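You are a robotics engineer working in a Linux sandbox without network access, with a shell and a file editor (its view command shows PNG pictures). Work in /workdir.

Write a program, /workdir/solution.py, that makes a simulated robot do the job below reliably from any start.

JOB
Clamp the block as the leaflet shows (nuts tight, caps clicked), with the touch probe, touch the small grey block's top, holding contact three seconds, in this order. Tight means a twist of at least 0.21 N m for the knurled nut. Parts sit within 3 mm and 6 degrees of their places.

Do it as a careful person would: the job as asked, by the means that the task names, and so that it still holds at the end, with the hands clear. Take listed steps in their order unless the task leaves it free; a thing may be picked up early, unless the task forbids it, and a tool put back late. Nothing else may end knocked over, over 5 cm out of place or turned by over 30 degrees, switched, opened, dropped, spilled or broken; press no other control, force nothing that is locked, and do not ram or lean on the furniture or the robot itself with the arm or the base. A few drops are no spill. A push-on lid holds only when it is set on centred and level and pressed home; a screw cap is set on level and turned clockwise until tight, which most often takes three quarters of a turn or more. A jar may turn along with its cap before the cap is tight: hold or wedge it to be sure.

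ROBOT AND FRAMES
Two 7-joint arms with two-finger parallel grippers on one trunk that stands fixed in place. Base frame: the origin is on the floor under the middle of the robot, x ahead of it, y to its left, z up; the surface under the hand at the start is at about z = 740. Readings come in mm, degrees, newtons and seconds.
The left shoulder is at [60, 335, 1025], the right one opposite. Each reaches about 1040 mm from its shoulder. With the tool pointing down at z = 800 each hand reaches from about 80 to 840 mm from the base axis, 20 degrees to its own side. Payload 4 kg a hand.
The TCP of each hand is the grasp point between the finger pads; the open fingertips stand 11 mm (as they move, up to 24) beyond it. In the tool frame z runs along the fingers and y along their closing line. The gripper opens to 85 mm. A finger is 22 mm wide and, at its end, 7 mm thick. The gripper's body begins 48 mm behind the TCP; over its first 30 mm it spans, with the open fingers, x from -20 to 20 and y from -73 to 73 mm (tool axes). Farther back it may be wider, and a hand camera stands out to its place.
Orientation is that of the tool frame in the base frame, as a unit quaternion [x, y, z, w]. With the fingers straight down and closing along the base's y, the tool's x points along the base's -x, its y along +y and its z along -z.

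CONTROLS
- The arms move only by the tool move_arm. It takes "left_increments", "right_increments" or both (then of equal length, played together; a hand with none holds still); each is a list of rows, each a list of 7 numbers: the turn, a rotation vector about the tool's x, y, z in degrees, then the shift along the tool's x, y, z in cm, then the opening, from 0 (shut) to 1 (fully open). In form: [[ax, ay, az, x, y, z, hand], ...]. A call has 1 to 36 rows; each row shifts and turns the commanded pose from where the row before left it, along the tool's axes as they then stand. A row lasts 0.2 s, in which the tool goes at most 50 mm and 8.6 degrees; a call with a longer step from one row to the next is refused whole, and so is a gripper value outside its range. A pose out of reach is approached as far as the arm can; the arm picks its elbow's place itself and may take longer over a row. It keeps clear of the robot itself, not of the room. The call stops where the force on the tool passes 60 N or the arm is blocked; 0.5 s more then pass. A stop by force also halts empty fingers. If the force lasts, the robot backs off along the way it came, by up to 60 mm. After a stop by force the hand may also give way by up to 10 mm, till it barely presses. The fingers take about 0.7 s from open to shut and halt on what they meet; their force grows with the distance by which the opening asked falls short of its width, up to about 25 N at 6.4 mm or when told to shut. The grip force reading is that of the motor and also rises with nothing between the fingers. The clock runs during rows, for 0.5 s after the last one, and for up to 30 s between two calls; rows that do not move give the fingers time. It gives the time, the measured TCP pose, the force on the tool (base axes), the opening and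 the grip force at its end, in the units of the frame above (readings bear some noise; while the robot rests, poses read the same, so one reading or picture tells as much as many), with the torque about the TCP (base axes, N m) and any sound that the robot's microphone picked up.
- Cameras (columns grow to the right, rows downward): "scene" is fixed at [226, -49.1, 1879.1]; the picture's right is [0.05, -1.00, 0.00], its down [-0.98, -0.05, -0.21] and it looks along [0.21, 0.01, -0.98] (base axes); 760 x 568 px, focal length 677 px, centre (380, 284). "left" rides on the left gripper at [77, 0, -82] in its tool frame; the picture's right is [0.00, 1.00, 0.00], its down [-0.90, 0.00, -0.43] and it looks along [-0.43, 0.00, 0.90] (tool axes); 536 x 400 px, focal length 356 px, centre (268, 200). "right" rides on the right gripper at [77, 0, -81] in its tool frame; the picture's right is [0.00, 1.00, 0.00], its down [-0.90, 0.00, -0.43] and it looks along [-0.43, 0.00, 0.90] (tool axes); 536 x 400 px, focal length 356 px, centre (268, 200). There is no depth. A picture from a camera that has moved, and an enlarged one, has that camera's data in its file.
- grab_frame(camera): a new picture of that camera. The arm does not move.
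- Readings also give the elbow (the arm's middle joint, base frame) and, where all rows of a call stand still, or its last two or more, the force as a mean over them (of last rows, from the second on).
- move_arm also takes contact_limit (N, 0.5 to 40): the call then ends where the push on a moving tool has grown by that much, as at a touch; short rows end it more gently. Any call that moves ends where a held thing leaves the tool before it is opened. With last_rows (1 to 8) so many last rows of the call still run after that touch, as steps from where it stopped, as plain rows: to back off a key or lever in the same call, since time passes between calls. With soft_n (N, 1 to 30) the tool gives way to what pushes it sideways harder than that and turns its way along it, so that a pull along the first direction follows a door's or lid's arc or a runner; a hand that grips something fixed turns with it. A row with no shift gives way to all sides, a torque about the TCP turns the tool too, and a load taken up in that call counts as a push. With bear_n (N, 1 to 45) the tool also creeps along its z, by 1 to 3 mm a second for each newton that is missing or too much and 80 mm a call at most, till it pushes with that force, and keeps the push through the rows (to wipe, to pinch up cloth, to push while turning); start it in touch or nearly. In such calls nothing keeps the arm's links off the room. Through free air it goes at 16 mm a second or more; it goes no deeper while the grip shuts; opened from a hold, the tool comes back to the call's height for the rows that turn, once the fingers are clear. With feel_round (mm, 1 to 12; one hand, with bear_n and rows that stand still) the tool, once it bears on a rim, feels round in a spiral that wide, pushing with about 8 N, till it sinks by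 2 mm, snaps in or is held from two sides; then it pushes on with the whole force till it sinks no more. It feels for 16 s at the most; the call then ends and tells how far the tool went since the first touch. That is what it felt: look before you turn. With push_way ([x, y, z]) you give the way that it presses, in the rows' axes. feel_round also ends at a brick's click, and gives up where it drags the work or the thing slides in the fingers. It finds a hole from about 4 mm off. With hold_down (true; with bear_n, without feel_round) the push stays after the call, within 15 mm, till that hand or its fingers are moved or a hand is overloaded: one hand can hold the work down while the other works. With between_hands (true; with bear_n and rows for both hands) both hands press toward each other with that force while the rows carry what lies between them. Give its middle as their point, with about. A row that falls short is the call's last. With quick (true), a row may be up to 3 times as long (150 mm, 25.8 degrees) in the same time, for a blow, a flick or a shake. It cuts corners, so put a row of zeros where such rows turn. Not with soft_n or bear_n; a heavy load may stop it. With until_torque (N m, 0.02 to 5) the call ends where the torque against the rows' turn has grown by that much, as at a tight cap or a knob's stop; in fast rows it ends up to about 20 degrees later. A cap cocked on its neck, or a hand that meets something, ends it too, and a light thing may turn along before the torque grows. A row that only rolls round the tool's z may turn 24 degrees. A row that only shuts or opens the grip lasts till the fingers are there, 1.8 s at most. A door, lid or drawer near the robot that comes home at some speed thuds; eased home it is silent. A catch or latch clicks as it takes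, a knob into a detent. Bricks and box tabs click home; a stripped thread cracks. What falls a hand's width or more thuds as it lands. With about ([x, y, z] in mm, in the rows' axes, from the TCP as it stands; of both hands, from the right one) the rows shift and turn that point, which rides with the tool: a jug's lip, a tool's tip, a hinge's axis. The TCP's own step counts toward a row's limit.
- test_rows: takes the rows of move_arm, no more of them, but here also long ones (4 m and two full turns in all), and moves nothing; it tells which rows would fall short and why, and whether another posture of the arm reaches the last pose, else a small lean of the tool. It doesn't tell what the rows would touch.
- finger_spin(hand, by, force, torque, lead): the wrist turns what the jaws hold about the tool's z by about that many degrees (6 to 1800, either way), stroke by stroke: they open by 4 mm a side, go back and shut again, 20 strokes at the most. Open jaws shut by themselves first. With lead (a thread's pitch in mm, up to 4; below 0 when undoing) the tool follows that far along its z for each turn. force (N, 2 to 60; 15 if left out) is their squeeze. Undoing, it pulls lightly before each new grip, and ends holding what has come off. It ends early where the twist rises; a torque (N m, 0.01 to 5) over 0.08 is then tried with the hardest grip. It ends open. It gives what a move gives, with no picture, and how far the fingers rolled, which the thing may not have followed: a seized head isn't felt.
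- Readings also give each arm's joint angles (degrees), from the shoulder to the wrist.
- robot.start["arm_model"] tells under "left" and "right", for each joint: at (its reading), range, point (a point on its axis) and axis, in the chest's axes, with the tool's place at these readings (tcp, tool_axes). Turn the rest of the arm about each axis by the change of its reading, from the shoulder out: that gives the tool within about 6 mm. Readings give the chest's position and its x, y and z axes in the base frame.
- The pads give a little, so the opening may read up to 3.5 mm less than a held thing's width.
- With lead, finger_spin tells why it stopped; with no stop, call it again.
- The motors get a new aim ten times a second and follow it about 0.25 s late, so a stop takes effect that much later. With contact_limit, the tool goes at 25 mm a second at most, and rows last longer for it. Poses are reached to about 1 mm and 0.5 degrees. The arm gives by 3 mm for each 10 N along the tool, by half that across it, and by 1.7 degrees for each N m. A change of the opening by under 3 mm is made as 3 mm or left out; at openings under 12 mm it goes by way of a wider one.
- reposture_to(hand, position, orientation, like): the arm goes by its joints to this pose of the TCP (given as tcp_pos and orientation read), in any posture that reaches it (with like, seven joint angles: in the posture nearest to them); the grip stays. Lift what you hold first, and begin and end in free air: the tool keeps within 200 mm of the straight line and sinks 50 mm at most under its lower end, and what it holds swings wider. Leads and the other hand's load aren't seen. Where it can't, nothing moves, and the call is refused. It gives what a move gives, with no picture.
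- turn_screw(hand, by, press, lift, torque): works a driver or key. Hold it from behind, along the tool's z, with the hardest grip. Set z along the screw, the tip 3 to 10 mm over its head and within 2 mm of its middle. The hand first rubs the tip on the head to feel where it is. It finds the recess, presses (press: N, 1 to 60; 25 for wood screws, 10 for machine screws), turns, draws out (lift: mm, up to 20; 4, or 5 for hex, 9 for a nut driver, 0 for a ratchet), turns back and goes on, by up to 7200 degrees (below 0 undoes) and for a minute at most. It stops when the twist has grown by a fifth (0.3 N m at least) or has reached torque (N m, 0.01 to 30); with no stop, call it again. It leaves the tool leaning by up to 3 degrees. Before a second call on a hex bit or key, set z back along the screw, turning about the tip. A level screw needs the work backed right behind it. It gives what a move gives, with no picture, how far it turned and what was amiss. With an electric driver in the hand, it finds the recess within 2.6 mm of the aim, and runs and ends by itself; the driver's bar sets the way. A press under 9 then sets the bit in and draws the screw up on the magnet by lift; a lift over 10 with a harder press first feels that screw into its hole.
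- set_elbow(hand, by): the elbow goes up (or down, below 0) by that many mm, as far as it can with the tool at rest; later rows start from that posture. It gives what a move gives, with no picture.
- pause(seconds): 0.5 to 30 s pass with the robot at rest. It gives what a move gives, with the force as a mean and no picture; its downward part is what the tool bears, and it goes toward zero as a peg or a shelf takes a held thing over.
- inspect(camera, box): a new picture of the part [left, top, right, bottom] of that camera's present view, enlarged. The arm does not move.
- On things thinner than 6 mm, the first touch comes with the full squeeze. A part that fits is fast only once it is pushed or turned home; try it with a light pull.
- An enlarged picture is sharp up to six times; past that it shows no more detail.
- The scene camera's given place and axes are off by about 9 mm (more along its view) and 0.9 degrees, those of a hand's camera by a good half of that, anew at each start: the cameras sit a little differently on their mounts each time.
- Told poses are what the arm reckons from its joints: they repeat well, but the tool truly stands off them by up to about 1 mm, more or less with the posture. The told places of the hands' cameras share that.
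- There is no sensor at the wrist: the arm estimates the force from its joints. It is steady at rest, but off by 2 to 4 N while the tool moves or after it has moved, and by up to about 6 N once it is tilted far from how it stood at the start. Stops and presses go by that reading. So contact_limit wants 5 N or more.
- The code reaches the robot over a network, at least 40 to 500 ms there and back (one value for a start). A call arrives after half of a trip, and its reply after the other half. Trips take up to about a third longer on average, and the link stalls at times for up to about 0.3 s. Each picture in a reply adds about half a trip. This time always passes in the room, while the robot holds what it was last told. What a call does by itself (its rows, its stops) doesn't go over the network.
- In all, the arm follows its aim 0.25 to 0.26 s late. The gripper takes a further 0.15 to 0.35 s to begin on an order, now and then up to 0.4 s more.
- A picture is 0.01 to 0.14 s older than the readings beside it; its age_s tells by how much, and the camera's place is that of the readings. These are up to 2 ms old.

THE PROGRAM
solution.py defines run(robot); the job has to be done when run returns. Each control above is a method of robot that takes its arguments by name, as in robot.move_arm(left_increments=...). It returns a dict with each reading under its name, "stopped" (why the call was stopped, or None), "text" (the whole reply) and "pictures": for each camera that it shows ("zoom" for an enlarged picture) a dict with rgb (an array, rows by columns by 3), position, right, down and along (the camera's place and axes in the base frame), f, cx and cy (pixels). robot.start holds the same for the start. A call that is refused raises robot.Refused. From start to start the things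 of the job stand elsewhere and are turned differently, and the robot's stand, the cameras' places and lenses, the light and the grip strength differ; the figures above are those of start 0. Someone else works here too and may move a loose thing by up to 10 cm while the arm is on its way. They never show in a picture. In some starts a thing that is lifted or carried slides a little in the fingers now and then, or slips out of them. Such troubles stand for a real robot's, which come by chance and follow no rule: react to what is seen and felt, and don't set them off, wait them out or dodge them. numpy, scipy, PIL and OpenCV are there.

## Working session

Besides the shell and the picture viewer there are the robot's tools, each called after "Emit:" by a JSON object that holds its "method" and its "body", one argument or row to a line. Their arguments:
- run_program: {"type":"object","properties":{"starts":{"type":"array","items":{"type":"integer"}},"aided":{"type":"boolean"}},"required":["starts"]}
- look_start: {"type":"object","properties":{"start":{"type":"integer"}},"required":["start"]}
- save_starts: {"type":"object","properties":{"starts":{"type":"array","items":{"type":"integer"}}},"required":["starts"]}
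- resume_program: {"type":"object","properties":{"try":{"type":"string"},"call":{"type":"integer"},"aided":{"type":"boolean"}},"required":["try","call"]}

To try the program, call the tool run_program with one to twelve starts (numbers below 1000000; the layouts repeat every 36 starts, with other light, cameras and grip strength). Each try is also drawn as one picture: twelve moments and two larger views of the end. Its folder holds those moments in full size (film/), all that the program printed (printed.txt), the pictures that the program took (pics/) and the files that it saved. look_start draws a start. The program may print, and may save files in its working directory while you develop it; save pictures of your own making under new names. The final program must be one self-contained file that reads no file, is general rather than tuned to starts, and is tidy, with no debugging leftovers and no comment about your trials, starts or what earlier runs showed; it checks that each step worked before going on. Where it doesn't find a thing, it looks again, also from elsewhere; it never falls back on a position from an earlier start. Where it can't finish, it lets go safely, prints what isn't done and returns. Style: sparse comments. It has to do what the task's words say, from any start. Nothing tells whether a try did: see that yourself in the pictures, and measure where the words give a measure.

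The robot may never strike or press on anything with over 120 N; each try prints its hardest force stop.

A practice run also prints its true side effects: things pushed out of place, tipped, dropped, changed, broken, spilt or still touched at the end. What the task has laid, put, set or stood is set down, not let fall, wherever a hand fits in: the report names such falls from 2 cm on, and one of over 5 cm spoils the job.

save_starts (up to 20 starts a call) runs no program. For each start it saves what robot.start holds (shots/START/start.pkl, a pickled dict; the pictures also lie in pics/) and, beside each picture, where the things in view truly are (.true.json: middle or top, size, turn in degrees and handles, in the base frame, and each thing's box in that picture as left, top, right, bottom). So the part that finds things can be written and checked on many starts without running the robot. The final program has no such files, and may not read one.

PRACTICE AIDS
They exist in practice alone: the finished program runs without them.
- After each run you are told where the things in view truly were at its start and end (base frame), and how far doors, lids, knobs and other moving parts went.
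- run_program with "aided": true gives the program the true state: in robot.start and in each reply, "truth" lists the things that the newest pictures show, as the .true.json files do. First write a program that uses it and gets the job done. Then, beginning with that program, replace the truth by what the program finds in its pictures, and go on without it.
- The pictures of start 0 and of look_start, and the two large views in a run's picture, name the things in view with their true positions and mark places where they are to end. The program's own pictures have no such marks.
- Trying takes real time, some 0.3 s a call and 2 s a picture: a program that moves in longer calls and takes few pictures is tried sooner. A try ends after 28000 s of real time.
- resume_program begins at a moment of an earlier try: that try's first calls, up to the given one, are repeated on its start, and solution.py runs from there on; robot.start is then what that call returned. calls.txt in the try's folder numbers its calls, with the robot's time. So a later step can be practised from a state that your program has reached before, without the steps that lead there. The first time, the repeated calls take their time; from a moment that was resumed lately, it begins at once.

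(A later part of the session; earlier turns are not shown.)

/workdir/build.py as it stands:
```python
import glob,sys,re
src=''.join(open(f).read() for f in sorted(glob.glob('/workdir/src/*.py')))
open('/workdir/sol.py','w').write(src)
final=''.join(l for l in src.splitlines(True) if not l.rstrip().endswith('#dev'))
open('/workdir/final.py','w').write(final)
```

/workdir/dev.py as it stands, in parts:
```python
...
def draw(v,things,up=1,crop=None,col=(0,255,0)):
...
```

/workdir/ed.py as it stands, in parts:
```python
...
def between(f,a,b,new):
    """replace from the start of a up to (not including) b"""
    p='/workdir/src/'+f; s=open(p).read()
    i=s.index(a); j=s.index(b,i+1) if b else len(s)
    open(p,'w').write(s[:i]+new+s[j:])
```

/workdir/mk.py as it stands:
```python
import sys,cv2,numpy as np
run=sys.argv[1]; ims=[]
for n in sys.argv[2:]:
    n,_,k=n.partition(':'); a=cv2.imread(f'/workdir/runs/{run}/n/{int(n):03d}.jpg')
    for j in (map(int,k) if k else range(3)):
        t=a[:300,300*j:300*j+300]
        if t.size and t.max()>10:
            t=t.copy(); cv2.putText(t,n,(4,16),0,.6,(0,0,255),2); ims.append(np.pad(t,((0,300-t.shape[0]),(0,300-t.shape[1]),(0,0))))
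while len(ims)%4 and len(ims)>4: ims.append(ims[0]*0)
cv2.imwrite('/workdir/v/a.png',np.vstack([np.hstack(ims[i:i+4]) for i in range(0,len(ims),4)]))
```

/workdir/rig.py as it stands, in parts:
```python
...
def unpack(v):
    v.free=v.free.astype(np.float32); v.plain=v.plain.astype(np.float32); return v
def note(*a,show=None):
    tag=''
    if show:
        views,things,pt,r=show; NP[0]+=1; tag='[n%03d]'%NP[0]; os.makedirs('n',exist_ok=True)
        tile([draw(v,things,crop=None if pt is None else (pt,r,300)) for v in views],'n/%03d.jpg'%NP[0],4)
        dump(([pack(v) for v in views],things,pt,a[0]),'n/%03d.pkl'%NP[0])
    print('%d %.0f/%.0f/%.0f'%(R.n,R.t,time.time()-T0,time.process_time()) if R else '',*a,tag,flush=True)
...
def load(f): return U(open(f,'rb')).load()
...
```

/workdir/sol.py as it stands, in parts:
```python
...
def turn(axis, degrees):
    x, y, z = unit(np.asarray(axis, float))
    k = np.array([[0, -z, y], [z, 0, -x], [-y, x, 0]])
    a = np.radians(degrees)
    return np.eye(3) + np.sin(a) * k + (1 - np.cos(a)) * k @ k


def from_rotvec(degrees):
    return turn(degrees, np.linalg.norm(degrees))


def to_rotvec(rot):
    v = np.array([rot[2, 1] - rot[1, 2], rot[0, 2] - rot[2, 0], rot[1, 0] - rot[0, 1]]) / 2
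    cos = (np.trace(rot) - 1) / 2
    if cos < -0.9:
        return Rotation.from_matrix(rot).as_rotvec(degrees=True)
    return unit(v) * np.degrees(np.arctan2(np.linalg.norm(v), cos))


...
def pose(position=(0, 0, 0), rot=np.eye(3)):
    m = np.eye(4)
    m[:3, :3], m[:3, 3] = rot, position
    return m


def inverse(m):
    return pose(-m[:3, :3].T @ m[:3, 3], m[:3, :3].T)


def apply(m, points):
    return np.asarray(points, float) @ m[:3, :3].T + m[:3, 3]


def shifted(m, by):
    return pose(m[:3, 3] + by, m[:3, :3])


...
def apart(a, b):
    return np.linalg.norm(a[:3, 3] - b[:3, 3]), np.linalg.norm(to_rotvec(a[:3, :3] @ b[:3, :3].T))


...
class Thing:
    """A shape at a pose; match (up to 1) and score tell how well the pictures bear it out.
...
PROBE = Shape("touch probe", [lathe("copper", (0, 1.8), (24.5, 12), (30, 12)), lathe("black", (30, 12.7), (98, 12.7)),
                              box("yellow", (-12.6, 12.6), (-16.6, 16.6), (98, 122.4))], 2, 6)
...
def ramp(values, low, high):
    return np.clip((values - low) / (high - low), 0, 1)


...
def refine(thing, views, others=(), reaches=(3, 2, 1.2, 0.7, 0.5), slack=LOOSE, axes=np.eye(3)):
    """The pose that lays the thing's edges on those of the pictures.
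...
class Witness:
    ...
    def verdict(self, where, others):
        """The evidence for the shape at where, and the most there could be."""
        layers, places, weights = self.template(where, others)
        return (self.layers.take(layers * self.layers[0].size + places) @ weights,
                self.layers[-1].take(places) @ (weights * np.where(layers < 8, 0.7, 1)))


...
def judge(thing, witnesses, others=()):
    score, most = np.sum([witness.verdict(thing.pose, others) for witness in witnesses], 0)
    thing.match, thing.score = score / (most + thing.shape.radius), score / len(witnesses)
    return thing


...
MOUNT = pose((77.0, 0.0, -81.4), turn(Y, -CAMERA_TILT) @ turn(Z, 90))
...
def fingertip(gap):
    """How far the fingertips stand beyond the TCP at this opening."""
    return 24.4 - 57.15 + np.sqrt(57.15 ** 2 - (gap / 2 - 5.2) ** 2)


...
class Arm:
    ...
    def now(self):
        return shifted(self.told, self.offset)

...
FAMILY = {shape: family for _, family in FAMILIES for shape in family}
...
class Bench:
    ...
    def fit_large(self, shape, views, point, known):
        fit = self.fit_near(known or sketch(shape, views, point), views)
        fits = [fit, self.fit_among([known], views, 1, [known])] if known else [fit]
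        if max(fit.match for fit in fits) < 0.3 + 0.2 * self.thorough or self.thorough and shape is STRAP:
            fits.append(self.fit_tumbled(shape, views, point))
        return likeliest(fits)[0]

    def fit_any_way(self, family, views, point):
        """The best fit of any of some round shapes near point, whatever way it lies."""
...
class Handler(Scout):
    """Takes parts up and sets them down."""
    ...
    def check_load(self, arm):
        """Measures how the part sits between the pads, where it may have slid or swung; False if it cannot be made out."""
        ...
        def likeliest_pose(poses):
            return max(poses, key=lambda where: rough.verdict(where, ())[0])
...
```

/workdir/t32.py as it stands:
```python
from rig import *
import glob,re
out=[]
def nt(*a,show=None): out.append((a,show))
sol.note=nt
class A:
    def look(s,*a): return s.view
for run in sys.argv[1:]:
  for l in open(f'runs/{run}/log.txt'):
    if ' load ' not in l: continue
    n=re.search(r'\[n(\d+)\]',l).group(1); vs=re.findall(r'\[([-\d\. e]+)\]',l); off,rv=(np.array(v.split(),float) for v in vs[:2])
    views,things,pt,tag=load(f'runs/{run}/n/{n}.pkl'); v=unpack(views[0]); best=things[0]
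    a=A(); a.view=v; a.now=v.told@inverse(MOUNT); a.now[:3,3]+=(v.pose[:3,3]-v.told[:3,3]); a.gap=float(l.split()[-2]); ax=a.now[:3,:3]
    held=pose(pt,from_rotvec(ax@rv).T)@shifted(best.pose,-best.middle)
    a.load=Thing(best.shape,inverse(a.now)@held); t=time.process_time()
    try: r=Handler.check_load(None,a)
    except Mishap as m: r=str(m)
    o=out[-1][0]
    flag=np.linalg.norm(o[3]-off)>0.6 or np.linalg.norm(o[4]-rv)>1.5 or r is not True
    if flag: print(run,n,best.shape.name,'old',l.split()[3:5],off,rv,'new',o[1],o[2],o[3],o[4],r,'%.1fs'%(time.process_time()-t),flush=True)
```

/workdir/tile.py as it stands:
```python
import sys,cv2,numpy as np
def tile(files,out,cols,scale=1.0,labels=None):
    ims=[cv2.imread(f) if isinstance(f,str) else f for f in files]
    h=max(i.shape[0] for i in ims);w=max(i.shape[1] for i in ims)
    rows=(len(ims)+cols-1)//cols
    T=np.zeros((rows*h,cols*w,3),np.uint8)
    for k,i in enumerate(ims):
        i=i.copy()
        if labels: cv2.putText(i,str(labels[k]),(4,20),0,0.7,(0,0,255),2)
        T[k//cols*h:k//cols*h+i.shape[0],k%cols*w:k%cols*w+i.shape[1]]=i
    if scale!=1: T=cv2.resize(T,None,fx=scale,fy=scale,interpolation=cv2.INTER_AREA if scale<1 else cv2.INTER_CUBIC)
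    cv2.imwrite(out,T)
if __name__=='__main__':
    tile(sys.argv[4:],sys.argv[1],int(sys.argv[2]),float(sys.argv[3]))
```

View /workdir/v/a.png

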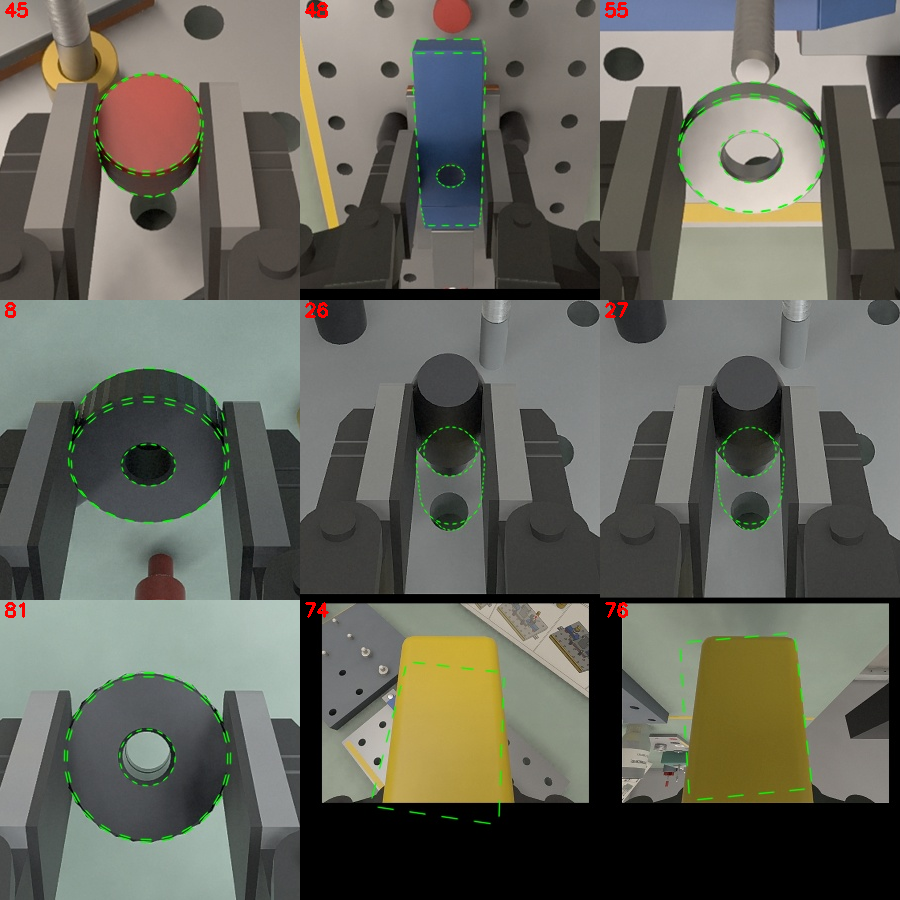

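```bash
cd /workdir && cp -r src bak/src_0300 && cat ed.py && python3 - <<'EOF'
from ed import *
between('l_hands',"        pads = apply(arm.now, (fingertip","        note(\"load\"",'''        pads = apply(arm.now, (fingertip(arm.gap) - 4) * Z)
        where = likeliest_pose(pose(pads - slide * Z, turn(axes[:, 1], lean)) @ shifted(where, -pads)
                               for slide in range(22) for lean in (0, -8, 8, -17, 17, -28, 28, -42, 42))
        slid = judge(refine(Thing(shape, where), [view], slack=(1, 0.4, 4, 0.3, 3, 0.3), axes=axes), [fine])
        doubt = 0.12 + sum(apart(slid.pose, seen.pose)) / 80
        best = slid if slid.score > seen.score + doubt * abs(seen.score) else seen
''') if False else None
EOF
```

```text
import sys
def sub(f,a,b,n=1):
    p='/workdir/src/'+f; s=open(p).read()
    assert s.count(a)>=1,(f,a[:60])
    assert n==0 or s.count(a)==n,(f,a[:60],s.count(a))
    open(p,'w').write(s.replace(a,b))
def between(f,a,b,new):
    """replace from the start of a up to (not including) b"""
    p='/workdir/src/'+f; s=open(p).read()
    i=s.index(a); j=s.index(b,i+1) if b else len(s)
    open(p,'w').write(s[:i]+new+s[j:])
```

```bash
cd /workdir && python3 - <<'EOF'
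from ed import *
between('l_hands.py',"        pads = apply(arm.now, (fingertip","        note(\"load\"",'''        pads = apply(arm.now, (fingertip(arm.gap) - 4) * Z)
        where = likeliest_pose(pose(pads - slide * Z, turn(axes[:, 1], lean)) @ shifted(where, -pads)
                               for slide in range(22) for lean in (0, -8, 8, -17, 17, -28, 28, -42, 42))
        slid = judge(refine(Thing(shape, where), [view], slack=(1, 0.4, 4, 0.3, 3, 0.3), axes=axes), [fine])
        doubt = 0.12 + sum(apart(slid.pose, seen.pose)) / 80
        best = slid if slid.score > seen.score + doubt * abs(seen.score) else seen
''')
EOF
python3 build.py; sed -i 's/flag=np.linalg.norm(o\[3\]-off)>0.6 or np.linalg.norm(o\[4\]-rv)>1.5 or/flag=np.linalg.norm(o[3]-off)>0.6 or (np.linalg.norm(o[4]-rv)>1.5 and best.shape is not PROBE) or/' t32.py
(python3 t32.py 017_start40 017_start42 017_start44 017_start47 017_start50 > v/o1.txt 2>&1 &) ; python3 t32.py 017_start54 017_start55 017_start61 017_start67 017_start68; sleep 8; cat v/o1.txt
```

```text
017_start54 040 grey block old ['0.05', '0.07'] [ 0.22 -0.01  0.53] [ 0.   -6.97 -0.01] new 0.05 0.06 [-0.72 -0.13  2.2 ] [ 0.03 -5.8  -0.03] False 0.3s
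017_start55 046 strap clamp old ['-0.17', '-0.11'] [-5.84 -0.09 16.09] [  0.   -16.05  -0.  ] new -0.17 -0.12 [-0.69 -0.09 -0.07] [ 0.01  0.01 -0.02] False 0.4s
017_start61 058 strap clamp old ['-0.26', '-0.19'] [0.09 0.01 3.61] [ 0.   15.71 -0.  ] new -0.26 -0.21 [-0.75 -0.01 -0.12] [-0.01  0.07  0.02] False 0.2s
017_start68 058 knurled nut old ['0.52', '0.59'] [-0.01 -0.01 -0.04] [-0.    0.04  0.  ] new 0.52 0.66 [0.56 0.03 1.08] [0.   4.69 0.01] True 0.1s
017_start68 069 touch probe old ['0.24', '0.25'] [-0.18 -0.1  -0.07] [-8.55 -0.    4.87] new 0.26 0.33 [-1.75 -0.08  0.82] [ 8.62  0.39 -5.06] True 0.2s
017_start68 071 touch probe old ['0.22', '0.23'] [-0.02 -0.06 -0.09] [-7.21  0.36  4.12] new 0.25 0.27 [-0.61  0.01  0.08] [ 8.62  0.66 -5.08] True 0.2s
017_start42 008 knurled nut old ['0.55', '0.66'] [-0.45 -0.27  4.39] [-0.   0.6  0. ] new 0.55 0.64 [ 3.04 -0.15  0.77] [-0.01  0.41  0.  ] True 0.2s
017_start42 026 locating pin old ['-0.03', '0.24'] [-19.88  -0.03  11.93] [ 0.   -1.44  0.01] new -0.03 0.21 [-9.53 -0.14  2.78] [ 0.   -6.55  0.01] False 0.2s
017_start42 027 locating pin old ['-0.03', '0.22'] [-19.84  -0.21  12.03] [ 0.01 -0.9   0.01] new -0.03 0.18 [-8.78 -0.17  2.33] [ 0.01 -5.97  0.02] False 0.2s
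017_start42 031 locating pin old ['-0.1', '-0.05'] [ 0.17 -0.09  4.75] [ 0.    0.01 -0.01] new -0.1 0.05 [-5.98  0.    9.67] [  0.   -27.95  -0.  ] False 0.2s
017_start44 074 touch probe old ['-0.02', '0.19'] [-5.64 -0.    4.9 ] [-2.91 -0.05  2.9 ] new 0.08 0.05 [ 0.65 -0.04  0.03] [ 120.64    0.24 -119.78] False 0.4s
017_start44 076 touch probe old ['-0.07', '0.19'] [12.23 -0.02 14.42] [ 5.23 15.51 -6.88] new -0.04 -0.03 [ 0.55 -0.02  0.07] [ 120.72   -0.11 -119.7 ] False 0.2s
017_start50 048 strap clamp old ['0.5', '0.46'] [0.35 0.12 0.1 ] [ 0.01 -0.08  0.03] new 0.5 0.65 [-1.19 -0.1   2.74] [-0.   -5.68 -0.03] True 0.1s
017_start50 049 strap clamp old ['0.49', '0.46'] [ 0.41 -0.06  0.1 ] [-0.   -0.03 -0.05] new 0.49 0.66 [-1.09  0.04  2.74] [ 0.   -4.42 -0.01] True 0.3s
```

```bash
cd /workdir && grep -A8 'n058' runs/017_start68/log.txt | cut -c1-230; grep -A12 'n048' runs/017_start50/log.txt | grep -v built| cut -c1-200; cat > t33.py <<'EOF'
from rig import *
import re
out=[]
def nt(*a,show=None): out.append((a,show))
sol.note=nt
class A:
    def look(s,*a): return s.view
ims=[]
for arg in sys.argv[1:]:
  run,n=arg.split(':')
  for l in open(f'runs/{run}/log.txt'):
    if ' load ' not in l or f'[n{n}]' not in l: continue
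    vs=re.findall(r'\[([-\d\. e]+)\]',l); off,rv=(np.array(v.split(),float) for v in vs[:2])
    views,things,pt,tag=load(f'runs/{run}/n/{n}.pkl'); v=unpack(views[0]); best=things[0]
    a=A(); a.view=v; a.now=v.told@inverse(MOUNT); a.now[:3,3]+=(v.pose[:3,3]-v.told[:3,3]); a.gap=float(l.split()[-2]); ax=a.now[:3,:3]
    held=pose(pt,from_rotvec(ax@rv).T)@shifted(best.pose,-best.middle)
    a.load=Thing(best.shape,inverse(a.now)@held)
    try: r=Handler.check_load(None,a)
    except Mishap as m: r=str(m)
    print(out[-1][0])
    ims+=[draw(v,[t],crop=(pt,best.shape.radius+6,450)) for t in (best,out[-1][1][1][0])]
tile(ims,'v/a.png',2)
EOF
python3 t33.py 017_start68:058 017_start50:048
```

```text
440 857/1418/96 load 0.52 0.59 [-0.01 -0.01 -0.04] [-0.    0.04  0.  ] 29.2 [n058]
442 861/1422/96 set down None [0.1  0.37 0.52] [ 1.5 -0.4  4. ] 
445 864/1426/96 hop 10.0 right grip 0 c0.0 <nut [394.1, 45.0, 748.0] t0 h23 m1.00> (c0.0 yaw45 tilt0 open42 rise0.0) -> <nut [594.2, -40.1, 793.8] t0 h0 m1.00> (c0.0 yaw29 tilt0 open42 rise0.0) 
447 868/1430/96 sight <nut [393.8, 45.1, 748.0] t0 h-92 m0.72> [-0.31  0.13 -0.  ] [n059]
449 871/1432/96 down None [ 0.47  0.12 -0.63] [-1.5 -0.5  1.3] 
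450 872/1433/96 shut 29.2 30.4 [ 0.47 -0.08 -0.63] [-1.5 -0.5  1.2] 
455 878/1443/96 load 0.76 0.76 [-0.18 -0.29  0.31] [-0.    0.19 -0.  ] 29.2 [n060]
456 878/1444/97 built [(' pin', 0.62), (' pin', 0.53), (' pin', 0.54), (' pin', 0.66), ('bush', 0.22), ('bush', 0.11), ('late', 0.48), ('lock', 0.44), ('post', 0.0), ('post', 0.12), ('lamp', 0.58), ('lamp', 0.58), ('sher', 0.21), 
456 878/1444/97 plate error [-0.09 -0.01 -0.15] 
408 730/1354/146 load 0.5 0.46 [0.35 0.12 0.1 ] [ 0.01 -0.08  0.03] 22.1 [n048]
409 730/1356/146 plate error [-0.02 -0.11  0.05] 
411 735/1361/146 feed stopped in row 6 (left hand): the force on the tool changed by as much as was asked; the commanded pose now lies on the row's line, as far along as the tool got [ 0.   -0.02 46.9
413 736/1365/147 load 0.49 0.46 [ 0.41 -0.06  0.1 ] [-0.   -0.03 -0.05] 22.1 [n049]
414 736/1366/147 plate error [0.12 0.33 0.3 ] 
416 740/1372/147 feed None [ 0.2   0.28 41.65] [-0.5  2.3 -1.9] 
417 744/1376/147 feed stopped in row 12 (left hand): the force on the tool changed by as much as was asked; the commanded pose now lies on the row's line, as far along as the tool got [ 0.1   0.28 14.
418 749/1385/147 felt [-1.    1.48  0.75] [-1.3  1.4  1.1] ['chest position: [-0.1, -0.0, 1024.8]', 'chest axes: [[1.0, 0.0, 0.0], [0.0, 1.0, 0.0], [0.0, 0.0, 1.0]]', 'stopped in row 5 (left hand): it
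419 750/1388/147 feed None [ 0.3  -0.3   0.75] [-2.6  1.8  4.2] 
424 756/1395/147 confirm <clamp [543.9, 157.1, 775.3] t0 h-90 m0.69> [-0.34  0.03 -0.64] True [n050]
424 756/1395/147 == checkpoint 424 
('load', np.float64(0.52), np.float64(0.66), array([0.56, 0.03, 1.08]), array([0.  , 4.69, 0.01]), 29.2)
('load', np.float64(0.5), np.float64(0.65), array([-1.19, -0.1 ,  2.74]), array([-0.  , -5.68, -0.03]), 22.1)
```

View /workdir/v/a.png

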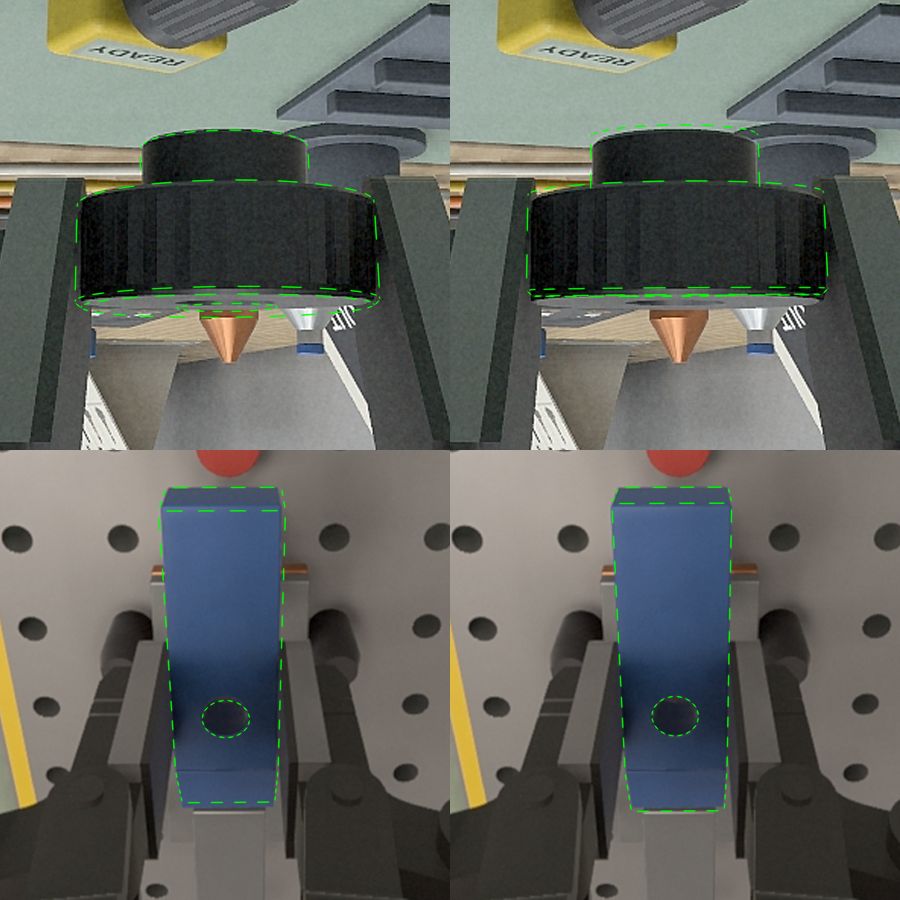

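```bash
cd /workdir && python3 - <<'EOF'
from ed import *
between('l_hands.py',"        doubt = 0.12 + sum(","        best = slid if",'''        distance, degrees = apart(slid.pose, seen.pose)
        aside = np.linalg.norm((seen.middle - held.middle)[:2])
        doubt = 0.12 + distance / 80 + degrees / (80 if shape.turns else 30) - 0.15 * ramp(aside, 1, 3)
''')
EOF
python3 build.py
(python3 t32.py 017_start40 017_start42 017_start44 017_start47 017_start50 016_start2 016_start7 > v/o1.txt 2>&1 &) ; python3 t32.py 017_start54 017_start55 017_start61 017_start67 017_start68 016_start13 016_start9; sleep 8; cat v/o1.txt; grep -n 'n02[0-9]\|n03[0-9]\|hop\|MISHAP' runs/017_start42/log.txt | sed -n 14,60p | cut -c1-210
```

```text
017_start54 040 grey block old ['0.05', '0.07'] [ 0.22 -0.01  0.53] [ 0.   -6.97 -0.01] new 0.05 0.06 [-0.72 -0.13  2.2 ] [ 0.03 -5.8  -0.03] False 0.2s
017_start55 046 strap clamp old ['-0.17', '-0.11'] [-5.84 -0.09 16.09] [  0.   -16.05  -0.  ] new -0.17 -0.12 [-0.69 -0.09 -0.07] [ 0.01  0.01 -0.02] False 0.1s
017_start61 058 strap clamp old ['-0.26', '-0.19'] [0.09 0.01 3.61] [ 0.   15.71 -0.  ] new -0.26 -0.21 [-0.75 -0.01 -0.12] [-0.01  0.07  0.02] False 0.3s
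017_start68 069 touch probe old ['0.24', '0.25'] [-0.18 -0.1  -0.07] [-8.55 -0.    4.87] new 0.26 0.33 [-1.75 -0.08  0.82] [ 8.62  0.39 -5.06] True 0.2s
017_start68 071 touch probe old ['0.22', '0.23'] [-0.02 -0.06 -0.09] [-7.21  0.36  4.12] new 0.25 0.27 [-0.61  0.01  0.08] [ 8.62  0.66 -5.08] True 0.2s
016_start13 074 touch probe old ['0.29', '0.31'] [-0.71 -0.05  0.  ] [ 0.02 -0.03  0.04] new 0.29 0.33 [-0.09 -0.1  -0.11] [ 8.69 -0.36 -4.95] True 0.2s
016_start13 076 touch probe old ['0.16', '0.18'] [0.2  0.04 0.18] [0.01 0.38 0.01] new 0.22 0.21 [-0.38  0.06 -0.09] [ 8.67  0.2  -4.99] False 0.2s
016_start9 026 brass bush old ['0.03', '0.25'] [-0.02  0.01  7.37] [-0.   -0.01  0.  ] new 0.04 0.34 [-2.15 -0.01  9.41] [ 0.   42.29 -0.  ] brass bush: has swung in the fingers 0.1s
017_start42 008 knurled nut old ['0.55', '0.66'] [-0.45 -0.27  4.39] [-0.   0.6  0. ] new 0.55 0.64 [ 0.5  -0.23  3.24] [-0.01  4.07  0.  ] True 0.1s
017_start42 026 locating pin old ['-0.03', '0.24'] [-19.88  -0.03  11.93] [ 0.   -1.44  0.01] new -0.03 0.21 [-9.53 -0.14  2.78] [ 0.   -6.55  0.01] False 0.1s
017_start42 027 locating pin old ['-0.03', '0.22'] [-19.84  -0.21  12.03] [ 0.01 -0.9   0.01] new -0.03 0.18 [-8.78 -0.17  2.33] [ 0.01 -5.97  0.02] False 0.1s
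017_start42 031 locating pin old ['-0.1', '-0.05'] [ 0.17 -0.09  4.75] [ 0.    0.01 -0.01] new -0.1 0.05 [-5.98  0.    9.67] [  0.   -27.95  -0.  ] False 0.1s
017_start44 074 touch probe old ['-0.02', '0.19'] [-5.64 -0.    4.9 ] [-2.91 -0.05  2.9 ] new 0.08 0.05 [ 0.65 -0.04  0.03] [ 120.64    0.24 -119.78] False 0.2s
017_start44 076 touch probe old ['-0.07', '0.19'] [12.23 -0.02 14.42] [ 5.23 15.51 -6.88] new -0.04 -0.03 [ 0.55 -0.02  0.07] [ 120.72   -0.11 -119.7 ] False 0.3s
017_start50 048 strap clamp old ['0.5', '0.46'] [0.35 0.12 0.1 ] [ 0.01 -0.08  0.03] new 0.5 0.65 [-1.19 -0.1   2.74] [-0.   -5.68 -0.03] True 0.2s
017_start50 049 strap clamp old ['0.49', '0.46'] [ 0.41 -0.06  0.1 ] [-0.   -0.03 -0.05] new 0.49 0.66 [-1.09  0.04  2.74] [ 0.   -4.42 -0.01] True 0.3s
016_start2 013 locating pin old ['0.11', '0.43'] [ 0.26  0.35 10.67] [ 0.05 -0.64 -0.  ] new 0.11 0.3 [ 3.25 -0.09  4.61] [ 0.03 24.96 -0.01] locating pin: has swung in the fingers 0.2s
016_start7 069 touch probe old ['0.11', '0.15'] [-4.83  0.    5.19] [-0.01  0.61 -0.  ] new 0.15 0.25 [-4.27  0.01  4.84] [ 7.05  0.43 -7.08] True 0.3s
016_start7 071 touch probe old ['0.09', '0.18'] [ 3.01 -0.02  2.31] [-0.    7.37 -0.01] new 0.17 0.19 [0.28 0.06 0.1 ] [ 120.05    0.16 -120.36] False 0.2s
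72:247 460/1200/197 hop 24.6 right grip 59 c2.2 <pin [372.2, -149.8, 748.0] t90 h95 m0.60> (c2.9 yaw95 tilt30 open27 rise0.5) -> <pin [511.1, 44.5, 763.5] t0 h0 m1.00> (c7.5 yaw-30 tilt59 open27 rise0.0) 
73:250 478/1215/197 sight <pin [372.5, -149.9, 748.0] t90 h95 m0.59> [ 0.35 -0.13 -0.  ] [n025]
76:258 493/1231/198 load -0.03 0.24 [-19.88  -0.03  11.93] [ 0.   -1.44  0.01] 15.2 [n026]
81:264 500/1239/198 load -0.03 0.22 [-19.84  -0.21  12.03] [ 0.01 -0.9   0.01] 15.2 [n027]
86:269 510/1250/198 MISHAP locating pin: slipped out of the hand  
87:316 574/1539/313 leads [] [(0.97, 'g pin', [553.0, 20.0, 766.0]), (0.68, 'g pin', [564.0, 18.0, 761.0]), (0.63, 'g pin', [567.0, 291.0, 754.0]), (0.6, 'g pin', [567.0, 249.0, 747.0]), (0.51, 'g pin', [540.0,
88:322 616/1569/316 examine [553.17  20.45 766.06] <pin [553.1, 20.5, 766.2] t90 h-7 m0.59> [36, 37, 36] [n029]
90:322 616/1575/321 hop 21.8 right grip 90 c11.0 <pin [553.1, 20.5, 766.2] t90 h-7 m0.59> (c0.0 yaw29 tilt0 open44 rise0.0) -> <pin [371.1, -135.3, 748.0] t90 h-7 m1.00> (c0.8 yaw29 tilt0 open44 rise0.0) 
91:325 631/1585/321 sight <pin [553.3, 20.4, 766.2] t90 h-7 m0.57> [ 0.2  -0.05 -0.  ] [n030]
94:332 640/1594/322 load -0.1 -0.05 [ 0.17 -0.09  4.75] [ 0.    0.01 -0.01] 15.6 [n031]
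96:343 661/1617/323 examine [ 371.08 -135.28  748.04] <pin [373.0, -133.9, 747.4] t89 h29 m0.65> [35, 35, 35] [n032]
97:343 661/1623/327 hop 35.1 right grip 90 c1.3 <pin [373.0, -133.9, 747.4] t89 h29 m0.65> (c0.6 yaw29 tilt0 open27 rise0.0) -> <pin [371.1, -135.3, 748.0] t90 h45 m1.00> (c0.6 yaw45 tilt0 open27 rise0.0) 
98:345 669/1629/327 sight <pin [372.8, -133.9, 747.4] t89 h29 m0.63> [-0.19 -0.03 -0.  ] [n033]
101:356 686/1646/329 examine [ 372.98 -133.9   747.41] <pin [373.3, -135.9, 743.7] t24 h44 m-0.72> [35, 34, 35] [n034]
102:356 686/1646/329 MISHAP locating pin: the fingers did not close on it  
103:401 751/1924/444 leads [] [(0.68, 'g pin', [423.0, -69.0, 747.0]), (0.63, 'g pin', [567.0, 291.0, 754.0]), (0.61, 'g pin', [567.0, 252.0, 747.0]), (0.49, 'g pin', [543.0, -78.0, 747.0]), (0.49, 'g pin', [54
104:407 790/1955/448 examine [423.08 -68.56 747.  ] <pin [422.6, -77.2, 749.6] t98 h89 m0.31> [36, 37, 37] [n036]
105:413 804/1976/454 examine [567.08 291.44 754.  ] <nut [564.6, 295.9, 759.3] t180 h34 m0.13> [37, 36, 36] [n037]
106:419 815/1995/460 examine [567.08 252.44 747.  ] <nut [567.4, 249.7, 757.1] t28 h-112 m0.09> [36, 37, 37] [n038]
107:426 834/2018/464 examine [543.08 -77.56 747.  ] <nut [541.0, -80.1, 738.4] t55 h-94 m0.13> [35, 37, 35] [n039]
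115:496 978/2283/591 MISHAP locating pin: not found  
122:566 1126/2513/703 MISHAP locating pin: not found  
129:636 1281/2762/807 MISHAP locating pin: not found  
136:708 1439/2997/893 MISHAP locating pin: not found  
143:779 1594/3229/989 MISHAP locating pin: not found  
150:848 1730/3426/1059 MISHAP locating pin: not found  
```

```bash
cd /workdir && python3 - <<'EOF'
from ed import *
between('l_hands.py',"        def likeliest_pose(poses):","        if best.match < FAIR",'''        def likeliest_pose(poses):
            return max(poses, key=lambda where: rough.verdict(where, ())[0])

        def fit(where, slack):
            return judge(refine(Thing(shape, where), [view], slack=slack, axes=axes), [fine])
        where = likeliest_pose(held.pose @ pose(rot=turn(Z, roll)) for roll in range(0, 180 if shape is PROBE else 1, 10))
        seen = fit(where, (1.5, 0.4, 0.7, 0.3, 1.0, 0.3))
        fits = [(seen.score / (1 + 0.15 * ramp(np.linalg.norm((seen.middle - held.middle)[:2]), 1, 3)), seen)]
        pads = apply(arm.now, (fingertip(arm.gap) - 4) * Z)
        for leans in ([0], [-42, -28, -17, -8, 8, 17, 28, 42]):
            slid = fit(likeliest_pose(pose(pads - slide * Z, turn(axes[:, 1], lean)) @ shifted(where, -pads)
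                                      for slide in range(22) for lean in leans), (1, 0.4, 4, 0.3, 3, 0.3))
            distance, degrees = apart(slid.pose, seen.pose)
            fits.append((slid.score / (1.12 + distance / 80 + degrees / (80 if shape.turns else 30)), slid))
        best = max(fits, key=lambda entry: entry[0])[1]
        note("load", round(seen.match, 2), round(best.match, 2), (best.middle - held.middle) @ axes, to_rotvec(best.pose[:3, :3] @ held.pose[:3, :3].T) @ axes, arm.gap, show=([view], [best], held.middle, held.shape.radius + 12))  #dev
''')
EOF
python3 build.py
(python3 t32.py 017_start40 017_start42 017_start44 017_start47 017_start50 016_start2 016_start7 > v/o1.txt 2>&1 &) ; python3 t32.py 017_start54 017_start55 017_start61 017_start67 017_start68 016_start13 016_start9; sleep 8; cat v/o1.txt | grep -v probe;  python3 mk.py 016_start9 26; cp v/a.png v/a1.png;python3 mk.py 017_start54 40; cp v/a.png v/a2.png; python3 mk.py 017_start55 46; python3 -c "
import cv2,numpy as np
a=[cv2.imread(f'v/{n}.png') for n in ('a1','a2','a')]
cv2.imwrite('v/a.png',np.hstack(a))"
```

```text
017_start54 040 grey block old ['0.05', '0.07'] [ 0.22 -0.01  0.53] [ 0.   -6.97 -0.01] new 0.05 0.06 [-0.72 -0.13  2.2 ] [ 0.03 -5.8  -0.03] False 0.3s
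017_start55 046 strap clamp old ['-0.17', '-0.11'] [-5.84 -0.09 16.09] [  0.   -16.05  -0.  ] new -0.17 -0.12 [-7.85 -0.09 19.77] [  0.   -17.16  -0.  ] False 0.2s
017_start61 058 strap clamp old ['-0.26', '-0.19'] [0.09 0.01 3.61] [ 0.   15.71 -0.  ] new -0.26 -0.21 [ 6.42 -0.01 -0.44] [ -0.  -42.1   0. ] False 0.2s
017_start68 069 touch probe old ['0.24', '0.25'] [-0.18 -0.1  -0.07] [-8.55 -0.    4.87] new 0.26 0.33 [-1.75 -0.08  0.82] [ 8.62  0.39 -5.06] True 0.3s
017_start68 071 touch probe old ['0.22', '0.23'] [-0.02 -0.06 -0.09] [-7.21  0.36  4.12] new 0.25 0.25 [-0.61  0.01  0.08] [ 8.62  0.66 -5.08] True 0.4s
016_start13 074 touch probe old ['0.29', '0.31'] [-0.71 -0.05  0.  ] [ 0.02 -0.03  0.04] new 0.29 0.29 [-0.09 -0.1  -0.11] [ 8.69 -0.36 -4.95] True 0.3s
016_start13 076 touch probe old ['0.16', '0.18'] [0.2  0.04 0.18] [0.01 0.38 0.01] new 0.22 0.22 [-0.38  0.06 -0.09] [ 8.67  0.2  -4.99] False 0.3s
016_start9 026 brass bush old ['0.03', '0.25'] [-0.02  0.01  7.37] [-0.   -0.01  0.  ] new 0.04 0.25 [-0.03  0.01  7.39] [-0.   -0.01  0.  ] False 0.2s
017_start42 026 locating pin old ['-0.03', '0.24'] [-19.88  -0.03  11.93] [ 0.   -1.44  0.01] new -0.03 0.24 [-18.18  -0.1   10.11] [ 0.   -1.22  0.01] False 0.2s
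017_start42 027 locating pin old ['-0.03', '0.22'] [-19.84  -0.21  12.03] [ 0.01 -0.9   0.01] new -0.03 0.22 [-18.14  -0.16  10.14] [ 0.01 -0.69  0.01] False 0.2s
017_start42 031 locating pin old ['-0.1', '-0.05'] [ 0.17 -0.09  4.75] [ 0.    0.01 -0.01] new -0.1 0.05 [-5.98  0.    9.67] [  0.   -27.95  -0.  ] False 0.2s
017_start50 048 strap clamp old ['0.5', '0.46'] [0.35 0.12 0.1 ] [ 0.01 -0.08  0.03] new 0.5 0.65 [-1.19 -0.1   2.74] [-0.   -5.68 -0.03] True 0.2s
017_start50 049 strap clamp old ['0.49', '0.46'] [ 0.41 -0.06  0.1 ] [-0.   -0.03 -0.05] new 0.49 0.65 [-0.43  0.08  1.46] [ 0.   -3.29  0.01] True 0.2s
```

View /workdir/v/a.png

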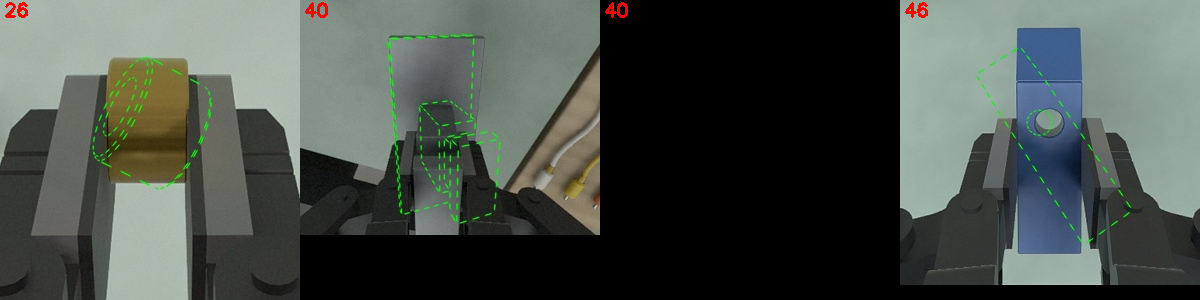

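```bash
cd /workdir && cat > t34.py <<'EOF'
from rig import *
run,c=sys.argv[1:3]; ims=[]
for n in sys.argv[3:]:
    job,_=load(f'runs/{run}/c{c}.pkl'); B=job.bench
    views,things,pt,tag=load(f'runs/{run}/n/{n}.pkl'); views=[unpack(v) for v in views]
    fam=FAMILY[things[0].shape]; B.parts=[p for p in B.parts if np.linalg.norm(p.middle-pt)>25]
    t=time.process_time(); f=B.fit_any_way(fam,views,pt) if not fam[0].turns else B.fit_large(fam[0],views,pt,None); print(n,things[0],f,'%.1fs'%(time.process_time()-t))
    ims+=[draw(v,[f],crop=(pt,36 if not fam[0].turns else 80,300)) for v in views]
tile(ims,'v/a.png',3)
EOF
python3 t34.py 017_start42 162 022 034 036
```

```text
022 <nut [374.6, -144.1, 743.4] t77 h-171 m0.08> <pin [372.9, -150.1, 748.0] t89 h94 m0.65> 1.8s
034 <pin [373.3, -135.9, 743.7] t24 h44 m-0.72> <pin [378.4, -123.6, 760.5] t0 h69 m-0.51> 1.4s
036 <pin [422.6, -77.2, 749.6] t98 h89 m0.31> <pin [421.5, -77.4, 748.0] t90 h84 m0.57> 1.5s
```

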